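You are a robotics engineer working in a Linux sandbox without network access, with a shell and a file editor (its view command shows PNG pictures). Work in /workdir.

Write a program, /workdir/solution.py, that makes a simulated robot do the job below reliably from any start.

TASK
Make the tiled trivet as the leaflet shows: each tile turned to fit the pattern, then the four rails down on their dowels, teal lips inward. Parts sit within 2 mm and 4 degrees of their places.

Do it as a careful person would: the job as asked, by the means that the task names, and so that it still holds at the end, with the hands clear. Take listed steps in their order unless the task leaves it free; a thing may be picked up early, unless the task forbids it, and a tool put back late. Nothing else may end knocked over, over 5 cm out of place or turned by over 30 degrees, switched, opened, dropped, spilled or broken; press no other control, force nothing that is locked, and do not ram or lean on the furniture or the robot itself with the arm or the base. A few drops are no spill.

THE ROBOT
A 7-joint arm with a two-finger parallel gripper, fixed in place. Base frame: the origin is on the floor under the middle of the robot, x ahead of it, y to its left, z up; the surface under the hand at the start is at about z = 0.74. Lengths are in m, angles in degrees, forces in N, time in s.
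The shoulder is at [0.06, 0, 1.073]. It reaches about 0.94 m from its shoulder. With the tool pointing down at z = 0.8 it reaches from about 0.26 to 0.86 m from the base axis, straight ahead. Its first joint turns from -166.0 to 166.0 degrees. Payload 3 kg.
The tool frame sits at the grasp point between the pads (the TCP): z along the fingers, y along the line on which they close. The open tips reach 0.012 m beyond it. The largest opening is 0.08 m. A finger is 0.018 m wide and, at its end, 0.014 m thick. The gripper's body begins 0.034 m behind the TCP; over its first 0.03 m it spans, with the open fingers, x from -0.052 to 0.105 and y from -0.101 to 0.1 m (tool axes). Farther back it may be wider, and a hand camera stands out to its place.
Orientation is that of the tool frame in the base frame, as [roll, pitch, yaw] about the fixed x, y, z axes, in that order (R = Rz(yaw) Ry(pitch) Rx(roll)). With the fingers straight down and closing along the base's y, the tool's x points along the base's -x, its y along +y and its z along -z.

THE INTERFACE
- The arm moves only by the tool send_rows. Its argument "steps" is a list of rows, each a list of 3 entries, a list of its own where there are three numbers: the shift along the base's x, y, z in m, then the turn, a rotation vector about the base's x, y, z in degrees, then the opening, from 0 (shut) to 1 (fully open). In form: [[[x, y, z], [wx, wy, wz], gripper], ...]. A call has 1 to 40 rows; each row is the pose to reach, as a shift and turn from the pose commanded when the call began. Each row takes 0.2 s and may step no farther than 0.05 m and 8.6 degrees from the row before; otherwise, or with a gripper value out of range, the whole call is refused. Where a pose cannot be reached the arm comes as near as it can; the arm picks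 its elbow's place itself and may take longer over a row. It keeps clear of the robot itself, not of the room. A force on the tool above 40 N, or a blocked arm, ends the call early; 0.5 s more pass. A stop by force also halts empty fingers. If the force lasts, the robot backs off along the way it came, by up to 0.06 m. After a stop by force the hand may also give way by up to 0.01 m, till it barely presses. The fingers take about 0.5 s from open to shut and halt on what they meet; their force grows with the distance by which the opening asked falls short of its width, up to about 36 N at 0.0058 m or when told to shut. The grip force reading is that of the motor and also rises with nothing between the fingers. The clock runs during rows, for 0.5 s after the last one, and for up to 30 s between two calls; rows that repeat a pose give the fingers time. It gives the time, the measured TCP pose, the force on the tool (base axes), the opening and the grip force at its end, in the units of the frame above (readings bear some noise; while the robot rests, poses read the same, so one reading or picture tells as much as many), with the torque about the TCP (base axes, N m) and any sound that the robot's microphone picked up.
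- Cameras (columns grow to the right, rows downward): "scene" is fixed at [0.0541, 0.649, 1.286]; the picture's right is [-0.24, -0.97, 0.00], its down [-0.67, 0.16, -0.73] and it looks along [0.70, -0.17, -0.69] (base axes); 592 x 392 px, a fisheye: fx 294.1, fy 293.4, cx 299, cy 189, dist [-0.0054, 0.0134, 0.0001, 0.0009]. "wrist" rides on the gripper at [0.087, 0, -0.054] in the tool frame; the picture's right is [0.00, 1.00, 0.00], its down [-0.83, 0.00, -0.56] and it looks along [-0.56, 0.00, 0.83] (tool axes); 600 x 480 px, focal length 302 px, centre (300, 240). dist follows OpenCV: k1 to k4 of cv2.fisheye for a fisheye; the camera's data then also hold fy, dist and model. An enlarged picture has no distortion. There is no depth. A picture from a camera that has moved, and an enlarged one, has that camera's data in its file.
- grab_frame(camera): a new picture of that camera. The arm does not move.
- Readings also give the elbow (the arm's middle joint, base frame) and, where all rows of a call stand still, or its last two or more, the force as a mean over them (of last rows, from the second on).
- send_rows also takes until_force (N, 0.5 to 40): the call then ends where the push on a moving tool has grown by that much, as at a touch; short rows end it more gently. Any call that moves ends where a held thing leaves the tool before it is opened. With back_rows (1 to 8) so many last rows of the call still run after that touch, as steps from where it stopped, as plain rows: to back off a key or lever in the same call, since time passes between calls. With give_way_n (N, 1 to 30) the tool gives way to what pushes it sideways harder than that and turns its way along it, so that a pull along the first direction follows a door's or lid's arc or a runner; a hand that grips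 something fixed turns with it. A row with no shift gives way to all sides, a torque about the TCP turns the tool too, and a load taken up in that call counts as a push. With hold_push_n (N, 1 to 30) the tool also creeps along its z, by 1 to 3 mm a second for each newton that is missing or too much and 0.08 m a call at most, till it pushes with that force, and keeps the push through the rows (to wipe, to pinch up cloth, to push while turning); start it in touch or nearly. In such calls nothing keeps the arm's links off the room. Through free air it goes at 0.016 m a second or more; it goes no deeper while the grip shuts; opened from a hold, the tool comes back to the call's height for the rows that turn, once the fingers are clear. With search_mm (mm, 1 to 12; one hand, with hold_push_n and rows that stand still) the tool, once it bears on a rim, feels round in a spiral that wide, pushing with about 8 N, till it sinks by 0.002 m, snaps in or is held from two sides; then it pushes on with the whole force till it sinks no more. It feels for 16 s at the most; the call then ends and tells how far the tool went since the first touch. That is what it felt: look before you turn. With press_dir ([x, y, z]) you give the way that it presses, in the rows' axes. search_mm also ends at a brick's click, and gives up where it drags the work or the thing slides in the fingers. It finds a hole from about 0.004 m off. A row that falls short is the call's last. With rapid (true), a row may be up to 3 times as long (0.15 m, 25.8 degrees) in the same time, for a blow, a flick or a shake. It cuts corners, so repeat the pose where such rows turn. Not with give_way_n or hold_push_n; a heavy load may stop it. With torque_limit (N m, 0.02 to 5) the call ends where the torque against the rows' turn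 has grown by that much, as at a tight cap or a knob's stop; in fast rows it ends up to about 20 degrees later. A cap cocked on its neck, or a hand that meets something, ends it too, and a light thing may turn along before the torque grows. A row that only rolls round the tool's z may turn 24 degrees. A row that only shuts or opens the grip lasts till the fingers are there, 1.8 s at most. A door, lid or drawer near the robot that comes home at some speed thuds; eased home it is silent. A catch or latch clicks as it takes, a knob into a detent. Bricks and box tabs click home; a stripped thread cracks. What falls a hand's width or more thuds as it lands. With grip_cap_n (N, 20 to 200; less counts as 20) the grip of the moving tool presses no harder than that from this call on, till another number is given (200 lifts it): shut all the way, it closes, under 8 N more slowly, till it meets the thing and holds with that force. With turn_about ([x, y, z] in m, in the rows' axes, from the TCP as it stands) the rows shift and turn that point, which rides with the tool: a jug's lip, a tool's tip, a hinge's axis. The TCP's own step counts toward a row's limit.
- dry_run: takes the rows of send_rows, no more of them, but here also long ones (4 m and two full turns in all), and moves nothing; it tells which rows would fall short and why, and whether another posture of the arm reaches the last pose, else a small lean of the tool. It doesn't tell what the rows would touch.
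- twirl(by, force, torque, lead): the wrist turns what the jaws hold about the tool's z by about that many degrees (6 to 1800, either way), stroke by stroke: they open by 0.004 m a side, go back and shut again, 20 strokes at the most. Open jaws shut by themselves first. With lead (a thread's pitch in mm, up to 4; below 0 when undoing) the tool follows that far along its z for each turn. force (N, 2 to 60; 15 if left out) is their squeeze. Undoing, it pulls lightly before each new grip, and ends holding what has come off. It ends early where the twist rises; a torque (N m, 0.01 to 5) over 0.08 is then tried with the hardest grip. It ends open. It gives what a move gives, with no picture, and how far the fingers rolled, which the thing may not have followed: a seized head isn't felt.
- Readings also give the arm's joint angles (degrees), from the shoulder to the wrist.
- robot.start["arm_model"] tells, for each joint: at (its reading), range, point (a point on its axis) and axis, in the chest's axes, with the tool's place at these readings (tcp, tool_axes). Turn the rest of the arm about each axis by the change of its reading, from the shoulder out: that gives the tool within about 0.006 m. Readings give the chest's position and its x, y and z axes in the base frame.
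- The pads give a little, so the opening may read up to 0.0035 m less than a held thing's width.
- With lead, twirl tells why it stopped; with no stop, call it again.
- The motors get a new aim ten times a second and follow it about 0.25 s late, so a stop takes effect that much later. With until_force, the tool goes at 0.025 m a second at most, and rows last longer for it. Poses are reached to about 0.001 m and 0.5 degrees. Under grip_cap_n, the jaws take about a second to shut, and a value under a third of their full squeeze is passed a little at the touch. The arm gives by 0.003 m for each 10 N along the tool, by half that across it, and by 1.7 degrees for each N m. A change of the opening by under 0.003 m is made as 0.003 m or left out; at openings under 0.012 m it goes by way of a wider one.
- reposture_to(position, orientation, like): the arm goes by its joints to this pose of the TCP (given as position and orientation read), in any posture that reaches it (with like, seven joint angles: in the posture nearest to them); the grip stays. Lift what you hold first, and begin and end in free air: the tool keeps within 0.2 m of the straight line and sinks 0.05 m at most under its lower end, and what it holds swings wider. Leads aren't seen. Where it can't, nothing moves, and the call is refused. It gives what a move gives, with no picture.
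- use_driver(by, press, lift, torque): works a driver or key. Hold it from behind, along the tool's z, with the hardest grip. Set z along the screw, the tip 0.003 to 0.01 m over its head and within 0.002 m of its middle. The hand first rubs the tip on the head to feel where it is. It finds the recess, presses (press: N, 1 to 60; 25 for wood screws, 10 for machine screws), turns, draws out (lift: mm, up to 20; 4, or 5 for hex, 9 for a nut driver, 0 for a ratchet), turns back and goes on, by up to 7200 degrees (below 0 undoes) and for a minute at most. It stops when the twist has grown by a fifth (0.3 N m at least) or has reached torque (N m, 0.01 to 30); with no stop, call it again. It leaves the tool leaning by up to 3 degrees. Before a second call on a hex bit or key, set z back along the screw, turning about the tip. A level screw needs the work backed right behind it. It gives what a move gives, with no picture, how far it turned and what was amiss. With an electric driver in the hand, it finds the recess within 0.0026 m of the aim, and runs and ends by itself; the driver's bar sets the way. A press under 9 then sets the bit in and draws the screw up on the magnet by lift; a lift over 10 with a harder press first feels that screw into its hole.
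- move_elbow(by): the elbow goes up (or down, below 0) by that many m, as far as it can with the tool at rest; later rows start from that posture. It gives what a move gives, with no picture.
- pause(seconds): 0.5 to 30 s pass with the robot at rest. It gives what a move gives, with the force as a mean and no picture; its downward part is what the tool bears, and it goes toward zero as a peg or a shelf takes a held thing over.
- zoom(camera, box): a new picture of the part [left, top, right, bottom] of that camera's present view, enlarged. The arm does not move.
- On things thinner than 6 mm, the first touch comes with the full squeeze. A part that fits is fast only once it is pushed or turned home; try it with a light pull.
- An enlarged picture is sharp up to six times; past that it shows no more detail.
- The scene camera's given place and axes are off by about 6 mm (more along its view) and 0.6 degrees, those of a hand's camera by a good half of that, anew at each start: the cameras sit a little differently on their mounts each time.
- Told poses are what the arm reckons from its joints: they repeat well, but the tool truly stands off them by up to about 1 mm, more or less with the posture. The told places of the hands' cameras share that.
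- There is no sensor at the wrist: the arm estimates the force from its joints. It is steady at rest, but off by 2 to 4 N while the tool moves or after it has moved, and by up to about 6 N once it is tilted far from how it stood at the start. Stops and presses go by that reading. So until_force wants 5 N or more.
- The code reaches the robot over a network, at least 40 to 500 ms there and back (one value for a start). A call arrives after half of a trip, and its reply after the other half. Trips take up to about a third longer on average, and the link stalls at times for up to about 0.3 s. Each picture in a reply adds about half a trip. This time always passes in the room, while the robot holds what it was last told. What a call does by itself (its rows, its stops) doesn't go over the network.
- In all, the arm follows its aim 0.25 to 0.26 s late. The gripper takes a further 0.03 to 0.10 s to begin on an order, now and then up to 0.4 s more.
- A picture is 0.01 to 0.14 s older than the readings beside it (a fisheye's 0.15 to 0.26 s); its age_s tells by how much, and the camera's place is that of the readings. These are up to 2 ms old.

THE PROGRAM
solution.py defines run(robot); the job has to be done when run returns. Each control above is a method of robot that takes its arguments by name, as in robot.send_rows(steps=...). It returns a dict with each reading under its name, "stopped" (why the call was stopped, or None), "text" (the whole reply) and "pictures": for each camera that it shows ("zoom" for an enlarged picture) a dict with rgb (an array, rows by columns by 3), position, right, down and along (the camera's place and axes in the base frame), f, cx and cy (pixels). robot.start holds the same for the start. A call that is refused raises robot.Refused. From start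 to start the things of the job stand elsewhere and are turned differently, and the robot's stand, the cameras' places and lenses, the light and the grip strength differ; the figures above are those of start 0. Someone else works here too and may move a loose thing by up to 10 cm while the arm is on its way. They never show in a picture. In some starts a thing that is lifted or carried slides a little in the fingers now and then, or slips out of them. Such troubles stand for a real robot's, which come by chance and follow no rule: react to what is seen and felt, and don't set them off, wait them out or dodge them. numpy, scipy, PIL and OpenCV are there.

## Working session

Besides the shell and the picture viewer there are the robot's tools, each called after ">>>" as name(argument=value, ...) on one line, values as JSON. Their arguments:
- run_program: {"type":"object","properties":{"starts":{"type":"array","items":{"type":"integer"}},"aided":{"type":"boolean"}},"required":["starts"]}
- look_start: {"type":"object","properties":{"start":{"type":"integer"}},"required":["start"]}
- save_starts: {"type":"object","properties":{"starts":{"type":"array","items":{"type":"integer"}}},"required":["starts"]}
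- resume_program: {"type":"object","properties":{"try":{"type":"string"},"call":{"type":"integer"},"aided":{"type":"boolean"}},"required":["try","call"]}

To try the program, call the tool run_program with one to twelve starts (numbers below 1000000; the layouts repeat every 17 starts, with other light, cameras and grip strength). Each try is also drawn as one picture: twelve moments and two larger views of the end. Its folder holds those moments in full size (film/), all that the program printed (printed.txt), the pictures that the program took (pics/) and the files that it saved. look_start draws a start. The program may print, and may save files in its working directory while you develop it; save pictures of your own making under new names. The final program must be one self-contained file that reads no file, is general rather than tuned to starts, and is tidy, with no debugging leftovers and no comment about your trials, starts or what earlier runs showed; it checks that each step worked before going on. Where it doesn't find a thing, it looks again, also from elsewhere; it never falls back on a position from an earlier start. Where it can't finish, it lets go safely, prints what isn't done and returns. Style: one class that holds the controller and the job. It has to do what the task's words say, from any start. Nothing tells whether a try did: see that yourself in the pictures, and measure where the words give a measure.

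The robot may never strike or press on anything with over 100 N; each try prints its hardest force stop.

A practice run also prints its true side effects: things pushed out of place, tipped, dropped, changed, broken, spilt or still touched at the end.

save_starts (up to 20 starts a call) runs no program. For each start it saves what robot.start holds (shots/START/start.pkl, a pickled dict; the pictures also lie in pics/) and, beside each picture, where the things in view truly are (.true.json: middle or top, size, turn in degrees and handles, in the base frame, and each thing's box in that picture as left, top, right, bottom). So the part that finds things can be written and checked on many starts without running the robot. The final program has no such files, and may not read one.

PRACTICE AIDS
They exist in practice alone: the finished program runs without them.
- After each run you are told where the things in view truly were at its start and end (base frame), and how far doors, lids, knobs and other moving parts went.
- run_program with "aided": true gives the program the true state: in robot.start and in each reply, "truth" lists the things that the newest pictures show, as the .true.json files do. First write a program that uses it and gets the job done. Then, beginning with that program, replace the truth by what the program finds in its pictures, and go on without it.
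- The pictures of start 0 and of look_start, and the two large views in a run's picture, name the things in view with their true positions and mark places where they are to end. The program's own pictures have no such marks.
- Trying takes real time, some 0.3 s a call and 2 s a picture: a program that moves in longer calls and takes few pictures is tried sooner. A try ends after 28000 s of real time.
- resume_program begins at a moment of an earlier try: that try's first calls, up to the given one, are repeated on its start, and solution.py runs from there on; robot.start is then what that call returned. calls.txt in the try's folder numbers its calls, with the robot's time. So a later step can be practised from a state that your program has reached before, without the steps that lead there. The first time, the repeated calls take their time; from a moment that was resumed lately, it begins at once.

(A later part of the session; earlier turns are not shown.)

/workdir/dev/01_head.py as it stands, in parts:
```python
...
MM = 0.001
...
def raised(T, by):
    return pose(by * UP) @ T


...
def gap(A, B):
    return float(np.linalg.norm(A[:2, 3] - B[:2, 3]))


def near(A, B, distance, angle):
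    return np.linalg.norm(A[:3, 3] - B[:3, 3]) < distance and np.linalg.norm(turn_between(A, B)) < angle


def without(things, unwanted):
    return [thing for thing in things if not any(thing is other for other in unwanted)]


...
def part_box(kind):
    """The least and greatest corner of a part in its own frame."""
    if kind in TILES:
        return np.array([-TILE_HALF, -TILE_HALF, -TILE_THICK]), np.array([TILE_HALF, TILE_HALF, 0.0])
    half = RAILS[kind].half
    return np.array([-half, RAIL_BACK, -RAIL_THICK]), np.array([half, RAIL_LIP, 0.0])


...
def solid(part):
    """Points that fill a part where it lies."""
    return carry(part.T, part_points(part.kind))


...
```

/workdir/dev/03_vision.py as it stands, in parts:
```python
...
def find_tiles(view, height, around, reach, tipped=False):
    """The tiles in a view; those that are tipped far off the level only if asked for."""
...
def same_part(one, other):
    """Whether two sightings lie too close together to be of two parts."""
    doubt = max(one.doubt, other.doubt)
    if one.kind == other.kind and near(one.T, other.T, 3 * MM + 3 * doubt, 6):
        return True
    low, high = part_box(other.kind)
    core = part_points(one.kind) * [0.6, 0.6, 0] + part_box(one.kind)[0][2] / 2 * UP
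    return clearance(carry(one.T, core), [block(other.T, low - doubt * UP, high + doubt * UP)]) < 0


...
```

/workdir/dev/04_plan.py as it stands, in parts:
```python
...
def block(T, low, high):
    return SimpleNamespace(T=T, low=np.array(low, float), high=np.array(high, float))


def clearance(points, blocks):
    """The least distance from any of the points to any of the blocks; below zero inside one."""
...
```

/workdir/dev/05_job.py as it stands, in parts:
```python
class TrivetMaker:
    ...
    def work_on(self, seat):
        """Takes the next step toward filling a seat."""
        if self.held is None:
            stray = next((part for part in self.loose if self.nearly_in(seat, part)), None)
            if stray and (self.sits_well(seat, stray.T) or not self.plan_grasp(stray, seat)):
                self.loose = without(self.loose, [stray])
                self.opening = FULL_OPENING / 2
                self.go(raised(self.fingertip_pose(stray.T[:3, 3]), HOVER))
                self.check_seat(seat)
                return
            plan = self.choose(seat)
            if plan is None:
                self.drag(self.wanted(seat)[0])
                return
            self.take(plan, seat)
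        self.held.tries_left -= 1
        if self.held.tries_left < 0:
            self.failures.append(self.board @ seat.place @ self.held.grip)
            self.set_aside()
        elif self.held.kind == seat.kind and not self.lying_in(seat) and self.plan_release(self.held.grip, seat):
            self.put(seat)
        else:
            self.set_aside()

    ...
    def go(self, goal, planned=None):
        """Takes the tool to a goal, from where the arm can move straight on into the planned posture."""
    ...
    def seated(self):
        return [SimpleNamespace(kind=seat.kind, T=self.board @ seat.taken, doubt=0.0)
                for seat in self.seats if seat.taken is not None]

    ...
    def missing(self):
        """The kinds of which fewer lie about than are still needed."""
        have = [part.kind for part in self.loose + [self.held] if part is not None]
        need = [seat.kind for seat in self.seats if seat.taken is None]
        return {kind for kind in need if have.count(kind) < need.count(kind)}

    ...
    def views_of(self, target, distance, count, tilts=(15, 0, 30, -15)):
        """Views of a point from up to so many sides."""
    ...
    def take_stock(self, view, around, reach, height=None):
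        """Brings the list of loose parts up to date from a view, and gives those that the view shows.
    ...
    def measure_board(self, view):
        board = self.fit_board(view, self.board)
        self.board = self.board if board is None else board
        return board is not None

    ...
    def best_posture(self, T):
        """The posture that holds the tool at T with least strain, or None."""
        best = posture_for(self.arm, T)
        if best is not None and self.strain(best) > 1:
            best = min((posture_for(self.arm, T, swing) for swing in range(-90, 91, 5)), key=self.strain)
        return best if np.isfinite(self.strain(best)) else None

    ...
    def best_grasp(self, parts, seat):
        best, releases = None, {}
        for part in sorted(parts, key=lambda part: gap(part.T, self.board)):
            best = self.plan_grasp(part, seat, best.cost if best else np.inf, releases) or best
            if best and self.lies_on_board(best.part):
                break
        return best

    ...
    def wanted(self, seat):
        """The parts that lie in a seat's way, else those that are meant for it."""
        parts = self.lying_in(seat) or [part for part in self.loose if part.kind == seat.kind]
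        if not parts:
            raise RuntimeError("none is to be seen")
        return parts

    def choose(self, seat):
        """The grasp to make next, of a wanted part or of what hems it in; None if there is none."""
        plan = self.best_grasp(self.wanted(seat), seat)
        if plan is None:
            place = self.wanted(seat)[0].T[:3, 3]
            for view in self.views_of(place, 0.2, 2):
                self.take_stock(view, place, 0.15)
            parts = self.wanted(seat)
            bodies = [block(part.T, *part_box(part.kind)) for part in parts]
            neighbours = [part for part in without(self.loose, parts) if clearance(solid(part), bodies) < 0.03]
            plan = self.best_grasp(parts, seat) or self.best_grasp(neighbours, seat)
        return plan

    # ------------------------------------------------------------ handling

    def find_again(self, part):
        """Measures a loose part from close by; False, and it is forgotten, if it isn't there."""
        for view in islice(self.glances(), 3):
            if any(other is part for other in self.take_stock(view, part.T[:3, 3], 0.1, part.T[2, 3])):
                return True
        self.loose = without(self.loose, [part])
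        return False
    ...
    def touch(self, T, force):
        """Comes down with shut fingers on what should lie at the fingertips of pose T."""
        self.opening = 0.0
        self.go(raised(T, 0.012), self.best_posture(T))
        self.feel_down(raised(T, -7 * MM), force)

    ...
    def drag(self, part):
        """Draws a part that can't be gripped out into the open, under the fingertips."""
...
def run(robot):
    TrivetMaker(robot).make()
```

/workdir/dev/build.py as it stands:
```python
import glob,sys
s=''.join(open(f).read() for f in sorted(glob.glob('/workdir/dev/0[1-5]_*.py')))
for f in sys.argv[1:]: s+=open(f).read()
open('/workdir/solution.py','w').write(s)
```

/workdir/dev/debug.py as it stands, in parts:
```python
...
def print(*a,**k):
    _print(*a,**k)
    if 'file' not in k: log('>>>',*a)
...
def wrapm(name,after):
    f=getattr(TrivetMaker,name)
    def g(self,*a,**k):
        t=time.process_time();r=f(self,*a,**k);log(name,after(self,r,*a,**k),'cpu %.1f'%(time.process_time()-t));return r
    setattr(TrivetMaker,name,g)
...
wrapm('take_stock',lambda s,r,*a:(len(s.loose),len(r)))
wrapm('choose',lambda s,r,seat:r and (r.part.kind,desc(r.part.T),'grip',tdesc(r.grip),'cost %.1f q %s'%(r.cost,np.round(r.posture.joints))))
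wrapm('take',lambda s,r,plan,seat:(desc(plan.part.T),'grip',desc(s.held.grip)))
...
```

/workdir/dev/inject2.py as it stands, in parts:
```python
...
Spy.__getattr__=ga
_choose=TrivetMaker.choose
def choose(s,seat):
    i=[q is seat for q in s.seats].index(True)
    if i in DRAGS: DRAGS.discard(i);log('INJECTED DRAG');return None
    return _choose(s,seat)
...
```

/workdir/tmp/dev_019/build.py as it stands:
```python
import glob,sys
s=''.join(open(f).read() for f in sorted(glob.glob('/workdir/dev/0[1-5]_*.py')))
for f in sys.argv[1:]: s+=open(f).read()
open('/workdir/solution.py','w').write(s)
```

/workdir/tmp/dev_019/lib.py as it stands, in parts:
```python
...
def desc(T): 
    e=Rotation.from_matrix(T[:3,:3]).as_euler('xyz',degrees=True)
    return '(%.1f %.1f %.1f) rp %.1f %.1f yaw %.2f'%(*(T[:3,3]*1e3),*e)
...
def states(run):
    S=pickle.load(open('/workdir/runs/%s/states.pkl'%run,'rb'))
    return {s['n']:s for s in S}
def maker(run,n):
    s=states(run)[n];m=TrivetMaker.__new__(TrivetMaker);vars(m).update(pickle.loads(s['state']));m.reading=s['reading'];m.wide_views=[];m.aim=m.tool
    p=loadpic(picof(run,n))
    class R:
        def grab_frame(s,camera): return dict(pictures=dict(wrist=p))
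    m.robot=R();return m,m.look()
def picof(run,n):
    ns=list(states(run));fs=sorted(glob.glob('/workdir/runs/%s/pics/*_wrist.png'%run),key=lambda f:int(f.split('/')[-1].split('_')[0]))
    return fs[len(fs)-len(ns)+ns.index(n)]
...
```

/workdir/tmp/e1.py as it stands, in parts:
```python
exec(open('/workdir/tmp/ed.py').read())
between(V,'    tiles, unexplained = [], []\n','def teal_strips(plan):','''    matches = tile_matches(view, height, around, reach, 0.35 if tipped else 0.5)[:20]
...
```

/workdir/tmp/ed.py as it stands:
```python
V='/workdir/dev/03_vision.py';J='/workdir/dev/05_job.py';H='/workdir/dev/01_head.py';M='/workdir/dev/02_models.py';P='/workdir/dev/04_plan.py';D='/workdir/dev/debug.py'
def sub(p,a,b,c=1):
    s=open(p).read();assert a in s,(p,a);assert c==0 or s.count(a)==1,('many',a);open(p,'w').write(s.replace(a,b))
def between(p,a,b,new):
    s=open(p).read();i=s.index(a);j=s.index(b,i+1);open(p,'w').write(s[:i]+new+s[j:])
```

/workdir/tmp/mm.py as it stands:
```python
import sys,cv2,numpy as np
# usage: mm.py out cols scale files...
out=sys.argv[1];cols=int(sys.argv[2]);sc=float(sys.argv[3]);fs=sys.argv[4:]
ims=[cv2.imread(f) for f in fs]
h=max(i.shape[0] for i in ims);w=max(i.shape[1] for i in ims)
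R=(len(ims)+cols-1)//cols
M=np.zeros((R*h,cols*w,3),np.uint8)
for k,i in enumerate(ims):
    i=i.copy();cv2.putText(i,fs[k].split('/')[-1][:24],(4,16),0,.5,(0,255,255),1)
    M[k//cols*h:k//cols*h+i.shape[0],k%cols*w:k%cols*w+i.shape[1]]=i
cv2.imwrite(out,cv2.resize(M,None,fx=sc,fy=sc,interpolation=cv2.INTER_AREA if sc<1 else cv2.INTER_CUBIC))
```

```bash
cd /workdir && grep -n -B4 -A4 "INJECTED SLIP" runs/027_start79/log.txt | cut -c1-200 | tail -12; echo; grep -n -B4 -A4 "INJECTED SLIP" runs/027_start78/log.txt | cut -c1-200 | tail -10; grep -n "#27[5-9] \|#28[0-9] \|#29[0-9] \|^choose\|take_stock" runs/027_start79/log.txt | tail -40 | cut -c1-220
```

```text
347->>> green tile: the green tile slipped out of the fingers
348-   #185 t402 send_rows n1 d[0. 0. 0.] w[0 0 0] g1.00  -> [ 550.9 -150.6  805.6] q[ -11   25   -5  127   -9   37 -137] F[0.5, -0.1, 0.8] w0.0800  
--
396-   #210 t460 send_rows n4 d[  4.9   1.3 -27.5] w[-3.7  3.8  0.6] g0.70  -> [ 765.3 -416.4  777.3] q[-20  78 -34  47  72  62  91] F[-3.6, -3.6, -0.4] w0.0546  
397-   #211 t462 send_rows n7 d[ -2.5   0.5 -11.4] w[-0.1  0.1 -0. ] g0.70 {'until_force': 7} -> [ 763.2 -415.7  766.6] q[-20  78 -34  47  71  61  91] F[-3.0, -2.5, 1.0] w0.0546  
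398-   #212 t464 send_rows n1 d[0. 0. 0.] w[0 0 0] g0.00  -> [ 763.2 -415.7  766.5] q[-20  78 -34  47  71  62  91] F[-2.8, -2.4, 0.9] w0.0472  
399-take ('(775.4 -408.4 756.4 | 10.2 -7.4 115.83)', 'grip', '(0.0 15.7 7.5 | 174.8 -39.6 -86.68)') cpu 6.5
400:INJECTED SLIP at row 14 of 27
401-   #213 t468 send_rows n16 d[-46.  285.5  42.9] w[ 2.9 -4.2 90.5] g0.65  -> [ 717.1 -130.3  810.3] q[  1  61 -30  68  46  88  27] F[-2.2, -1.3, -0.4] w0.0519  
402-   #214 t470 send_rows n1 d[0. 0. 0.] w[0 0 0] g0.00  -> [ 717.  -130.6  810.1] q[  1  61 -30  68  47  88  27] F[-2.5, -0.3, -0.5] w0.0000  
403->>> green tile: the green tile slipped out of the fingers
404-   #215 t471 send_rows n1 d[0. 0. 0.] w[0 0 0] g1.00  -> [ 716.9 -130.6  810. ] q[  1  61 -30  68  47  88  27] F[-2.5, -0.2, -0.6] w0.0800  

--
970-   #504 t1112 send_rows n3 d[ -0.6  -0.2 -25.7] w[-0.1 -0.  -0.4] g0.48  -> [222.9 746.4 783.5] q[ 68  63  15  64 -16  54  30] F[0.1, 1.5, 0.4] w0.0390  
971-   #505 t1114 send_rows n8 d[ -0.1  -0.3 -12.3] w[-0.1  0.   0. ] g0.48 {'until_force': 7} -> [223.5 745.6 770.3] q[ 68  64  14  64 -16  54  30] F[0.8, 2.4, -0.1] w0.0390  
972-   #506 t1115 send_rows n1 d[0. 0. 0.] w[0 0 0] g0.00  -> [223.5 745.7 770.3] q[ 68  64  14  64 -16  54  30] F[0.8, 2.8, 0.2] w0.0299  
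973-take ('(219.9 747.8 763.6 | 0.0 0.0 -125.68)', 'grip', '(-0.4 4.1 6.7 | 179.9 0.2 -0.02)') cpu 1.8
974:INJECTED SLIP at row 8 of 14
975-   #507 t1118 send_rows n10 d[ 156.9 -180.2   32.9] w[ 0.1  0.  58.7] g0.44  -> [379.6 565.5 803.5] q[ 37  43  25 103 -26  40 -36] F[1.1, 1.8, -1.0] w0.0348  
976-   #508 t1119 send_rows n1 d[0. 0. 0.] w[0 0 0] g0.00  -> [379.9 565.5 804. ] q[ 37  43  25 103 -26  40 -36] F[1.5, 2.0, -1.5] w0.0000  
977->>> long rail: the long rail slipped out of the fingers
978-   #509 t1120 send_rows n1 d[0. 0. 0.] w[0 0 0] g1.00  -> [379.9 565.5 804. ] q[ 37  43  25 103 -26  40 -36] F[1.5, 1.9, -1.5] w0.0800  
606:   #287 t1100 send_rows n4 d[ 0.   0.  42.1] w[0. 0. 0.] g0.00  -> [712.3 -89.7 811.2] q[ 12  42 -22 101  22  41 -59] F[-1.2, -1.7, 0.5] w0.0000  
607:   #288 t1101 reposture_to  -> [712.  -89.3 823.8] q[ -8  38   0 102   0  40 -45] F[0.0, -0.4, -0.9] w0.0000  
608:   #289 t1103 send_rows n4 d[  0.4  -0.  -54.6] w[ 0.1 -0.1 -0.2] g0.00  -> [713.2 -89.5 782.3] q[ -8  43   0 100   0  37 -45] F[-11.1, 1.3, 26.2] w0.0000  
610:   #290 t1104 send_rows n2 d[ 0.   0.  11.9] w[0. 0. 0.] g0.00  -> [713.  -89.4 782.4] q[ -8  43   0 100   0  36 -44] F[0.5, -1.3, 3.7] w0.0000  
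611:   #291 t1107 send_rows n5 d[ 3.3  3.  77.5] w[-9.  12.1  0.4] g0.00  -> [715.5 -86.2 858.6] q[ -1  40  -5  90  -8  62 -38] F[0.8, -0.2, 0.9] w0.0000  
612:   #292 grab_frame
613:take_stock (9, 0) cpu 1.0
614:   #293 t1112 send_rows n14 d[-0.3 -7.1  1. ] w[ -0.3  -0.1 -90. ] g0.00  -> [716.  -93.6 860.3] q[  0  41 -12  89  20  63  31] F[-1.5, -1.3, 0.5] w0.0000  
615:   #294 grab_frame
616:take_stock (9, 0) cpu 1.0
617:choose None cpu 5.5
618:   #295 t1117 send_rows n5 d[ -3.4   4.3 -91.1] w[-11.7  -9.   -0.1] g0.00  -> [712.3 -89.4 782. ] q[  6  44 -14 100  17  38  34] F[-1.4, -1.2, 0.4] w0.0000 stopped in row 5: the force on the tool passed its limit at
620:   #296 t1118 send_rows n2 d[ 0.   0.  12.3] w[0. 0. 0.] g0.00  -> [712.6 -90.  794.7] q[  6  43 -15 101  17  39  34] F[-0.5, -1.6, -1.0] w0.0000  
621:   #297 t1121 send_rows n4 d[ 2.9 -3.5 65.4] w[11.7  9.3 -0.1] g0.00  -> [715.4 -93.3 859.9] q[ -1  41 -12  89  20  64  32] F[-1.4, -2.0, 0.3] w0.0000  
622:   #298 grab_frame
623:take_stock (9, 1) cpu 1.0
624:   #299 t1126 send_rows n14 d[ 0.8  7.1 -0.2] w[ 0.3 -0.1 90. ] g0.00  -> [715.8 -85.9 859.6] q[ -2  40  -3  89  -9  62 -37] F[0.5, -0.5, -0.1] w0.0000  
626:take_stock (9, 0) cpu 0.9
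627:choose None cpu 5.3
633:take_stock (9, 0) cpu 0.8
636:take_stock (9, 0) cpu 0.8
637:choose None cpu 4.5
646:take_stock (9, 0) cpu 1.1
649:take_stock (9, 0) cpu 0.8
650:choose None cpu 5.3
659:take_stock (9, 0) cpu 0.9
662:take_stock (9, 0) cpu 1.2
663:choose None cpu 6.6
669:take_stock (9, 0) cpu 1.0
672:take_stock (9, 0) cpu 0.8
673:choose None cpu 5.7
682:take_stock (9, 0) cpu 0.8
685:take_stock (9, 0) cpu 1.3
686:choose None cpu 5.7
692:take_stock (9, 0) cpu 1.3
695:take_stock (9, 0) cpu 1.2
696:choose None cpu 7.0
705:take_stock (9, 0) cpu 1.0
708:take_stock (9, 0) cpu 1.2
709:choose None cpu 6.1
```

```bash
cd /workdir && grep -c "slipped\|no longer" runs/0{18,19,20,21,22,23,24,26}_*/printed.txt; grep -h "slipped" runs/0{18,19,20,21,22,23,24,26}_*/printed.txt | sort | uniq -c
```

```text
runs/018_start30/printed.txt:2
runs/019_start53/printed.txt:0
runs/019_start55/printed.txt:0
runs/019_start56/printed.txt:1
runs/019_start60/printed.txt:5
runs/019_start63/printed.txt:2
runs/019_start65/printed.txt:0
runs/020_start55/printed.txt:0
runs/021_start51/printed.txt:21
runs/021_start54/printed.txt:18
runs/022_start57/printed.txt:2
runs/022_start58/printed.txt:0
runs/022_start59/printed.txt:2
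runs/022_start61/printed.txt:0
runs/023_start52/printed.txt:0
runs/023_start58/printed.txt:2
runs/023_start61/printed.txt:0
runs/023_start62/printed.txt:0
runs/024_start62/printed.txt:0
runs/024_start64/printed.txt:1
runs/024_start67/printed.txt:0
runs/024_start70/printed.txt:0
runs/026_start72/printed.txt:1
runs/026_start73/printed.txt:2
runs/026_start77/printed.txt:5
runs/026_start80/printed.txt:0
     11 blue tile: the blue tile slipped out of the fingers
     24 green tile: the green tile slipped out of the fingers
      9 long rail: the long rail slipped out of the fingers
     10 short rail: the short rail slipped out of the fingers
      4 yellow tile: the yellow tile slipped out of the fingers
```

```bash
cd /workdir && cat > tmp/t1.py <<'E'
import sys;sys.path.insert(0,'/workdir/dev')
from lib import *
S=states('027_start79');print([n for n in S if 215<n<300])
for n in (277,279,281):
    if n not in S: continue
    m,v=maker('027_start79',n)
    print(n,'cam',v.camera[:3,3].round(3),'missing',m.missing())
    m.measure_board(v)
    for p in find_tiles(v,m.table+.022,None,.7,True):
        q=min(m.seated(),key=lambda q:gap(q.T,p.T))
        print('  ',p.kind,desc(p.T),'sc %.2f d %.2f'%(p.score,p.doubt*1e3),'| seated',q.kind,np.round((p.T-q.T)[:3,3]*1e3,1),same_part(p,q))
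E
python tmp/t1.py; grep -n "#2[6-8][0-9] " runs/027_start79/log.txt | cut -c1-150 | tail -32
```

```text
[217, 219, 221, 223, 225, 227, 229, 231, 233, 235, 237, 239, 241, 243, 245, 247, 249, 251, 253, 255, 257, 259, 261, 263, 265, 267, 269, 271, 273, 275, 277, 279, 281, 283, 285, 292, 294, 298]
277 cam [ 0.767 -0.09   1.041] missing {'green tile'}
   green tile (698.4 58.9 766.7) rp 0.4 -0.1 yaw 90.41 sc 0.96 d 3.21 | seated green tile [-1.   2.2 -3.9] True
   yellow tile (700.3 4.5 773.5) rp 1.0 0.8 yaw -90.11 sc 0.96 d 4.39 | seated yellow tile [ 0.6 -0.7  2.9] True
   yellow tile (700.8 -48.0 772.8) rp -0.7 0.0 yaw 90.32 sc 0.96 d 3.92 | seated yellow tile [ 0.6 -0.2  2.2] True
   green tile (647.7 -47.1 769.2) rp -0.4 0.1 yaw -179.95 sc 0.98 d 2.79 | seated green tile [-0.9  0.3 -1.4] True
   blue tile (571.6 -228.5 759.5) rp 0.1 -0.2 yaw -0.29 sc 1.00 d 2.49 | seated green tile [-128.5 -129.1  -11.1] False
   green tile (752.0 -46.6 769.7) rp 0.6 -0.9 yaw 0.65 sc 0.99 d 2.44 | seated green tile [-0.2  0.5 -0.9] True
   green tile (646.3 5.8 768.2) rp -0.1 0.2 yaw -179.96 sc 0.96 d 3.27 | seated green tile [-1.3  0.9 -2.4] True
   green tile (700.1 -99.2 770.9) rp -1.4 -0.7 yaw -89.86 sc 1.00 d 2.65 | seated green tile [-0.1  0.3  0.3] True
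279 cam [ 0.632 -0.087  1.041] missing {'green tile'}
   green tile (646.8 5.8 768.8) rp -0.4 -1.9 yaw -179.49 sc 0.97 d 3.00 | seated green tile [ 0.1  0.8 -2.3] True
   green tile (699.6 -99.3 770.2) rp 0.1 -1.0 yaw -90.03 sc 0.99 d 2.76 | seated green tile [ 0.4  0.1 -0.9] True
   yellow tile (699.5 -47.7 771.8) rp -0.1 0.4 yaw 90.33 sc 0.96 d 4.09 | seated yellow tile [0.1 0.  0.7] True
   green tile (647.8 -47.1 770.3) rp -0.5 -1.3 yaw -179.51 sc 0.99 d 2.35 | seated green tile [ 0.1  0.3 -0.9] True
   yellow tile (698.6 5.1 772.2) rp -0.0 0.3 yaw -89.92 sc 0.96 d 4.24 | seated yellow tile [-0.1 -0.2  1.1] True
   green tile (698.9 58.0 769.0) rp -0.4 0.2 yaw 89.78 sc 0.98 d 3.09 | seated green tile [ 0.5  1.2 -2.2] True
   green tile (751.1 -46.8 771.4) rp -0.5 1.3 yaw 0.80 sc 0.90 d 2.93 | seated green tile [-0.1  0.1  0.3] True
281 cam [ 0.378 -0.286  1.317] missing {'green tile'}
   blue tile (570.3 -226.3 757.1) rp -3.3 -0.6 yaw -1.19 sc 0.98 d 9.56 | seated green tile [-127.6 -128.9  -13.9] False
   yellow tile (696.6 -47.2 772.2) rp -1.9 -6.0 yaw 91.57 sc 0.88 d 13.46 | seated yellow tile [-1.3 -1.5  1.3] True
   green tile (649.1 12.0 761.4) rp -1.9 -1.4 yaw -178.44 sc 0.90 d 8.82 | seated green tile [ 3.9  5.  -9.6] True
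   green tile (701.8 64.9 761.5) rp -2.0 1.3 yaw 89.01 sc 0.91 d 8.64 | seated green tile [ 4.9  6.1 -9.5] True
   yellow tile (696.4 6.9 772.1) rp 2.4 4.6 yaw -89.69 sc 0.88 d 12.81 | seated yellow tile [-0.9 -0.4  1.1] True
   green tile (650.5 -40.9 760.6) rp -2.1 -1.8 yaw -178.30 sc 0.86 d 9.04 | seated green tile [  4.2   4.5 -10.4] True
   blue tile (492.8 -257.8 753.8) rp 1.7 -2.5 yaw 79.42 sc 1.00 d 9.15 | seated green tile [-205.1 -160.4  -17.2] False
   blue tile (493.6 -384.2 752.7) rp 1.9 -1.7 yaw -177.59 sc 0.99 d 9.93 | seated green tile [-204.3 -286.9  -18.3] False
   blue tile (569.2 -304.8 760.9) rp -3.1 2.4 yaw -86.65 sc 0.95 d 10.71 | seated green tile [-128.7 -207.5  -10.1] False
   green tile (756.2 -40.8 761.1) rp 1.1 0.5 yaw 1.05 sc 0.89 d 9.53 | seated green tile [ 6.3  4.1 -9.8] True
   green tile (705.2 -93.5 757.5) rp 3.8 -3.0 yaw -91.57 sc 0.80 d 10.38 | seated green tile [  7.3   3.9 -13.5] True
   green tile (712.4 -89.3 745.2) rp 5.8 -1.5 yaw -91.64 sc 0.80 d 11.51 | seated green tile [ 14.5   8.  -25.7] False
533:   #260 t876 send_rows n14 d[38.8 -4.1 -0.2] w[-0.1  0.  90. ] g0.00  -> [469.7 287.5 969.4] q[ 44   0  -5 134 -21  47 -75] F[0.2, -0.8, 0.6] w0.0
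534:   #261 grab_frame
541:   #262 t898 send_rows n13 d[ 250.4 -328.2    0.9] w[ 0.1 -0.1  5. ] g0.00  -> [720.  -41.3 969.9] q[  17   22  -20  109   -5   39 -131] F[-0.6, -
542:   #263 grab_frame
546:   #264 t917 send_rows n14 d[-39.3   1.7   0.3] w[ -0.1   0.1 -90. ] g0.00  -> [680.9 -38.4 970.5] q[ 28  28 -34  98   5  68 -49] F[0.1, -0.8, 0.2
547:   #265 grab_frame
551:   #266 t936 send_rows n13 d[-248.4 -295.5  279.8] w[  0.1  -3.5 -85. ] g0.00  -> [ 432.  -334.1 1251. ] q[ 15  -3 -54  92  -2 102   2] F[-0.4, -0
552:   #267 grab_frame
556:   #268 t956 send_rows n11 d[127.6 319.   -0.7] w[ 0.1  0.1 40.3] g0.00  -> [ 560.3  -14.8 1249.6] q[ 34  -2 -35  92  -1 102   1] F[-0.8, -0.2, -0
557:   #269 grab_frame
561:   #270 t980 send_rows n11 d[-107.2  324.2    0.4] w[ 0.2 -0.1 40. ] g0.00  -> [ 452.5  309.3 1249.7] q[ 50  -2 -11  92   0 102   0] F[1.7, -0.3, 
562:   #271 grab_frame
567:   #272 t1003 send_rows n9 d[ -21.8  -17.1 -280.2] w[-2.   2.1 -0.1] g0.00  -> [430.6 291.5 970.1] q[ 47   3  -9 129   0  64   0] F[0.6, 0.0, -0.3
568:   #273 grab_frame
575:   #274 t1020 send_rows n14 d[39.3 -4.5 -0.5] w[-0.1  0.1 90. ] g0.00  -> [470.  287.6 969.3] q[ 45   0  -6 135 -21  47 -75] F[0.2, 0.2, 0.6] w0.0
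576:   #275 grab_frame
583:   #276 t1038 send_rows n13 d[ 250.2 -327.9    1. ] w[-0.2  0.1  5. ] g0.00  -> [720.3 -41.3 969.9] q[  17   22  -21  109   -5   40 -131] F[-0.2, 
584:   #277 grab_frame
588:   #278 t1054 send_rows n14 d[-39.2   2.    0.4] w[  0.2  -0.2 -89.8] g0.00  -> [681.7 -38.8 970.6] q[ 28  28 -34  98   5  68 -50] F[1.3, 0.8, 0.9
589:   #279 grab_frame
593:   #280 t1070 send_rows n13 d[-249.1 -295.3  279.5] w[ -0.1  -3.1 -85.3] g0.00  -> [ 431.7 -333.5 1250.1] q[ 15  -3 -55  92  -2 102   2] F[-2.3, -
594:   #281 grab_frame
598:   #282 t1088 send_rows n15 d[ 283.2  240.6 -390.2] w[  2.3   1.8 -10.9] g0.00  -> [715.4 -93.  859.9] q[ 17  47 -36  88  38  70  22] F[-0.9, -1.7
599:   #283 grab_frame
601:   #284 t1093 send_rows n13 d[ 0.9  6.6 -0. ] w[ 0.   0.1 89.8] g0.00  -> [716.  -86.4 860.1] q[ 18  44 -28  89  10  62 -48] F[0.0, -0.7, -0.8] w0
602:   #285 grab_frame
605:   #286 t1098 send_rows n6 d[ -3.8  -3.1 -90.7] w[  9.  -12.3  -0.1] g0.00  -> [713.9 -89.4 782.2] q[ 11  46 -21  99  24  39 -60] F[-8.1, 2.1, 25.
606:   #287 t1100 send_rows n4 d[ 0.   0.  42.1] w[0. 0. 0.] g0.00  -> [712.3 -89.7 811.2] q[ 12  42 -22 101  22  41 -59] F[-1.2, -1.7, 0.5] w0.0000  
607:   #288 t1101 reposture_to  -> [712.  -89.3 823.8] q[ -8  38   0 102   0  40 -45] F[0.0, -0.4, -0.9] w0.0000  
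608:   #289 t1103 send_rows n4 d[  0.4  -0.  -54.6] w[ 0.1 -0.1 -0.2] g0.00  -> [713.2 -89.5 782.3] q[ -8  43   0 100   0  37 -45] F[-11.1, 1.3, 26.2]
```

```bash
cd /workdir && cat > tmp/e.py <<'E'
exec(open('tmp/ed.py').read())
sub(V,"near(one.T, other.T, 3 * MM + 3 * doubt, 6):","near(one.T, other.T, 3 * MM + 3 * doubt, 6 + doubt / MM):")
sub(J,"""            place = self.wanted(seat)[0].T[:3, 3]
            for view in self.views_of(place, 0.2, 2):
                self.take_stock(view, place, 0.15)
            parts = self.wanted(seat)
""","""            first = self.wanted(seat)[0]
            place = first.T[:3, 3]
            shown = [part for view in self.views_of(place, 0.2, 2) for part in self.take_stock(view, place, 0.15)]
            parts = self.wanted(seat)
            if not any(part is first for part in shown):
                self.loose = without(self.loose, [first])
                raise RuntimeError(f"a {first.kind} is no longer where it was")
""")
sub(J,"self.go(raised(T, 0.012), self.best_posture(T))","self.go(raised(T, 0.02), self.best_posture(T))")
E
python tmp/e.py; sed -n '/def choose/,/return plan/p' dev/05_job.py
```

```text
    def choose(self, seat):
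        """The grasp to make next, of a wanted part or of what hems it in; None if there is none."""
        plan = self.best_grasp(self.wanted(seat), seat)
        if plan is None:
            first = self.wanted(seat)[0]
            place = first.T[:3, 3]
            shown = [part for view in self.views_of(place, 0.2, 2) for part in self.take_stock(view, place, 0.15)]
            parts = self.wanted(seat)
            if not any(part is first for part in shown):
                self.loose = without(self.loose, [first])
                raise RuntimeError(f"a {first.kind} is no longer where it was")
            bodies = [block(part.T, *part_box(part.kind)) for part in parts]
            neighbours = [part for part in without(self.loose, parts) if clearance(solid(part), bodies) < 0.03]
            plan = self.best_grasp(parts, seat) or self.best_grasp(neighbours, seat)
        return plan
```

```bash
cd /workdir && cat > tmp/e.py <<'E'
exec(open('tmp/ed.py').read())
between(J,"    def choose(self, seat):","    # ------------------------------------------------------------ handling",'''    def second_choice(self, part, seat):
        """Looks closer at a part that offers no grasp; gives one of a wanted part or of what hems it in, or None."""
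        place = part.T[:3, 3]
        shown = [other for view in self.views_of(place, 0.2, 2) for other in self.take_stock(view, place, 0.15)]
        if not any(other is part for other in shown):
            self.loose = without(self.loose, [part])
            raise RuntimeError(f"a {part.kind} is no longer where it was")
        parts = self.wanted(seat)
        bodies = [block(other.T, *part_box(other.kind)) for other in parts]
        neighbours = [other for other in without(self.loose, parts) if clearance(solid(other), bodies) < 0.03]
        return self.best_grasp(parts, seat) or self.best_grasp(neighbours, seat)

''')
sub(J,"""            plan = self.choose(seat)
            if plan is None:
                self.drag(self.wanted(seat)[0])
""","""            parts = self.wanted(seat)
            plan = self.best_grasp(parts, seat) or self.second_choice(parts[0], seat)
            if plan is None:
                self.drag(parts[0])
""")
sub(D,"wrapm('choose',lambda s,r,seat:","wrapm('second_choice',lambda s,r,*a:bool(r))\nwrapm('best_grasp',lambda s,r,ps,seat:")
s=open('dev/inject2.py').read();open('dev/inject2.py','w').write(s[:s.index('_choose=')])
E
python tmp/e.py; python dev/build.py dev/debug.py; cat tmp/nodrag.py; cat tmp/check.py; cat dev/mkresume.py
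```

```text
DRAGSEATS=()
# usage: python tmp/check.py RUNPREFIX : one line per try from the log
import sys,glob,re
for d in sorted(glob.glob('/workdir/runs/%s_start*'%sys.argv[1])):
    L=open(d+'/log.txt').read().split('\n')
    msgs=[l[4:] for l in L if l.startswith('>>>') and 'in place' not in l or 'Stopped' in l]
    rooms=[list(map(int,re.findall(r'-?\d+',l))) for l in L if 'ROOM' in l] or [[99,99]]
    rel=[list(map(float,re.findall(r'-?[\d.]+',l))) for l in L if l.startswith('release at')]
    rel=[r for r in rel if abs(r[2])<12 and abs(r[0])<9 and abs(r[1])<9] or [[0]*6]
    print(d.split('/')[-1],'nudges',sum(l.startswith('nudge') for l in L),'joints',sum(l.startswith('go_by') for l in L),'aside',sum(l.startswith('free_spot') for l in L),'room',min(r[0] for r in rooms),min(r[1] for r in rooms),'maxoff %.1f'%max(max(abs(r[0]),abs(r[1])) for r in rel),'TB' if any('Traceback' in l for l in L) else '',list(dict.fromkeys(msgs)))
# usage: python dev/mkresume.py RUN N [extra files]: build a solution that carries on from the state at look N of RUN
import sys,pickle,base64,subprocess,glob
run,n=sys.argv[1],int(sys.argv[2])
S={s['n']:s for s in pickle.load(open('/workdir/runs/%s/states.pkl'%run,'rb'))}[n]
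subprocess.run(['python','/workdir/dev/build.py','/workdir/dev/debug.py']+sys.argv[3:])
open('/workdir/solution.py','a').write('''

import base64
def _init(s,robot):
    s.robot=robot;s.troubles=RuntimeError,robot.Refused;vars(s).update(pickle.loads(base64.b64decode(%r)));s.wide_views=[];s.reading=pickle.loads(base64.b64decode(%r));robot.n=%d
    for k,x in globals().get('NEWSTATE',{}).items(): vars(s).setdefault(k,x)
TrivetMaker.__init__=_init
TrivetMaker.survey=TrivetMaker.calibrate_camera=lambda s:None
TrivetMaker.find_parts=globals().get('prepare',lambda s:s.search(s.tool[:3,3]) if s.held is None else None)
TrivetMaker.is_bare_table=lambda s,p:True
'''%(base64.b64encode(S['state']),base64.b64encode(pickle.dumps(S['reading'])),n))
```

```bash
cd /workdir && python - <<'E'
import sys;sys.path.insert(0,'/workdir/dev')
from lib import *
import subprocess
subprocess.run(['python','tmp/mm.py','tmp/o.png','3','1']+[picof('027_start79',n) for n in (217,219,221)]+[picof('027_start78',n) for n in (542,544,546)])
E
```

```text
(no output)
```

View /workdir/tmp/o.png

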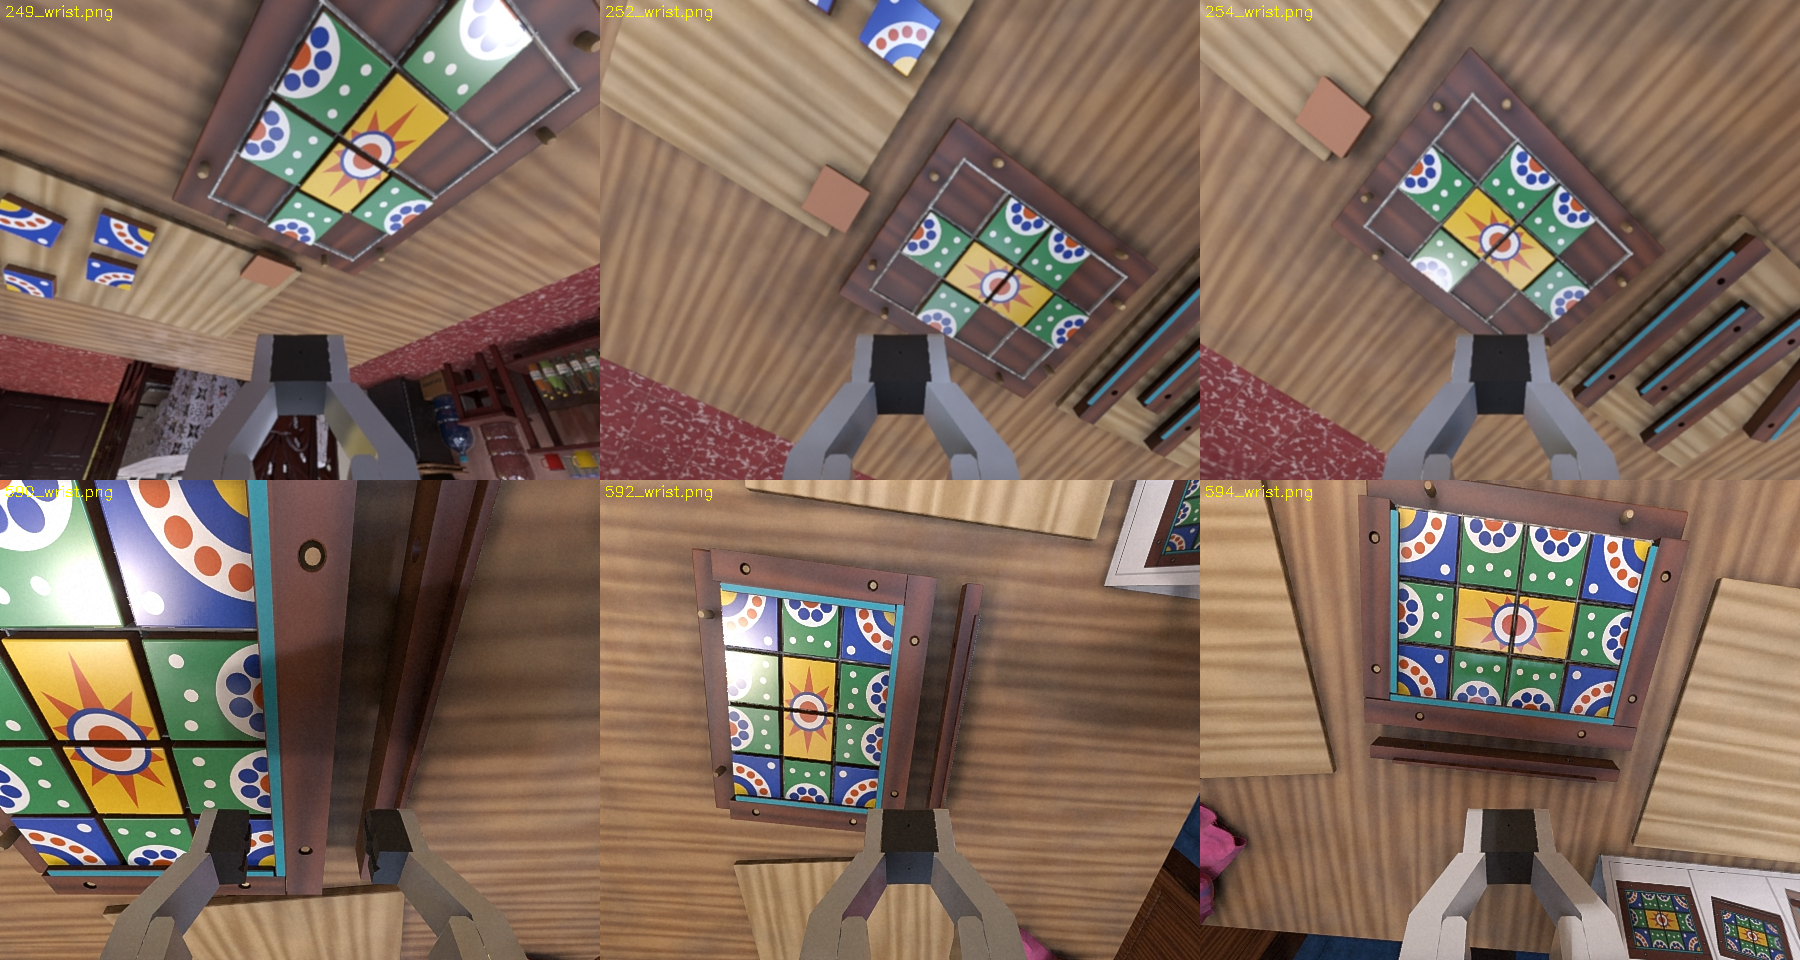

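```bash
cd /workdir && ls runs/026_start80 | head -20; python dev/build.py; awk 'length>120' solution.py; python -m pyflakes solution.py 2>&1 | head; grep -c '^class ' solution.py; grep -n '#' solution.py | grep -v -- '-----'; python - <<'E'
import ast,re
src=open('/workdir/solution.py').read();t=ast.parse(src)
names=[n.name for n in ast.walk(t) if isinstance(n,ast.FunctionDef)]+[x.id for n in t.body if isinstance(n,ast.Assign) for tt in n.targets for x in ast.walk(tt) if isinstance(x,ast.Name)]
print([n for n in names if len(re.findall(r'\b'+n+r'\b',src))<2])
E
```

```text
calls.txt
film
film.png
log.txt
pics
printed.txt
solution.py
states.pkl
python3.13: No module named pyflakes
1
19:# The kit.
26:RAILS = {  # half lengths of body and lip, place of the holes, place on the board
37:# The robot.
43:BLOOM = 0.4  # pixels
45:# The handling. Fingers don't fit between seated parts, so parts are held by their upper half.
327:    if kind == "grid":  # from afar a rib is a thin line, and both its sides count
330:    x, y = BOARD_HALF / MM + 0.15  # rounded edges show a little under the faces that they bound
1571:            # A long rail passes the ends of the short ones a little outward, until the dowels guide it.
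['__init__']
```

```bash
cd /workdir && cp solution.py tmp/final_v1.py
```

```text
(no output)
```

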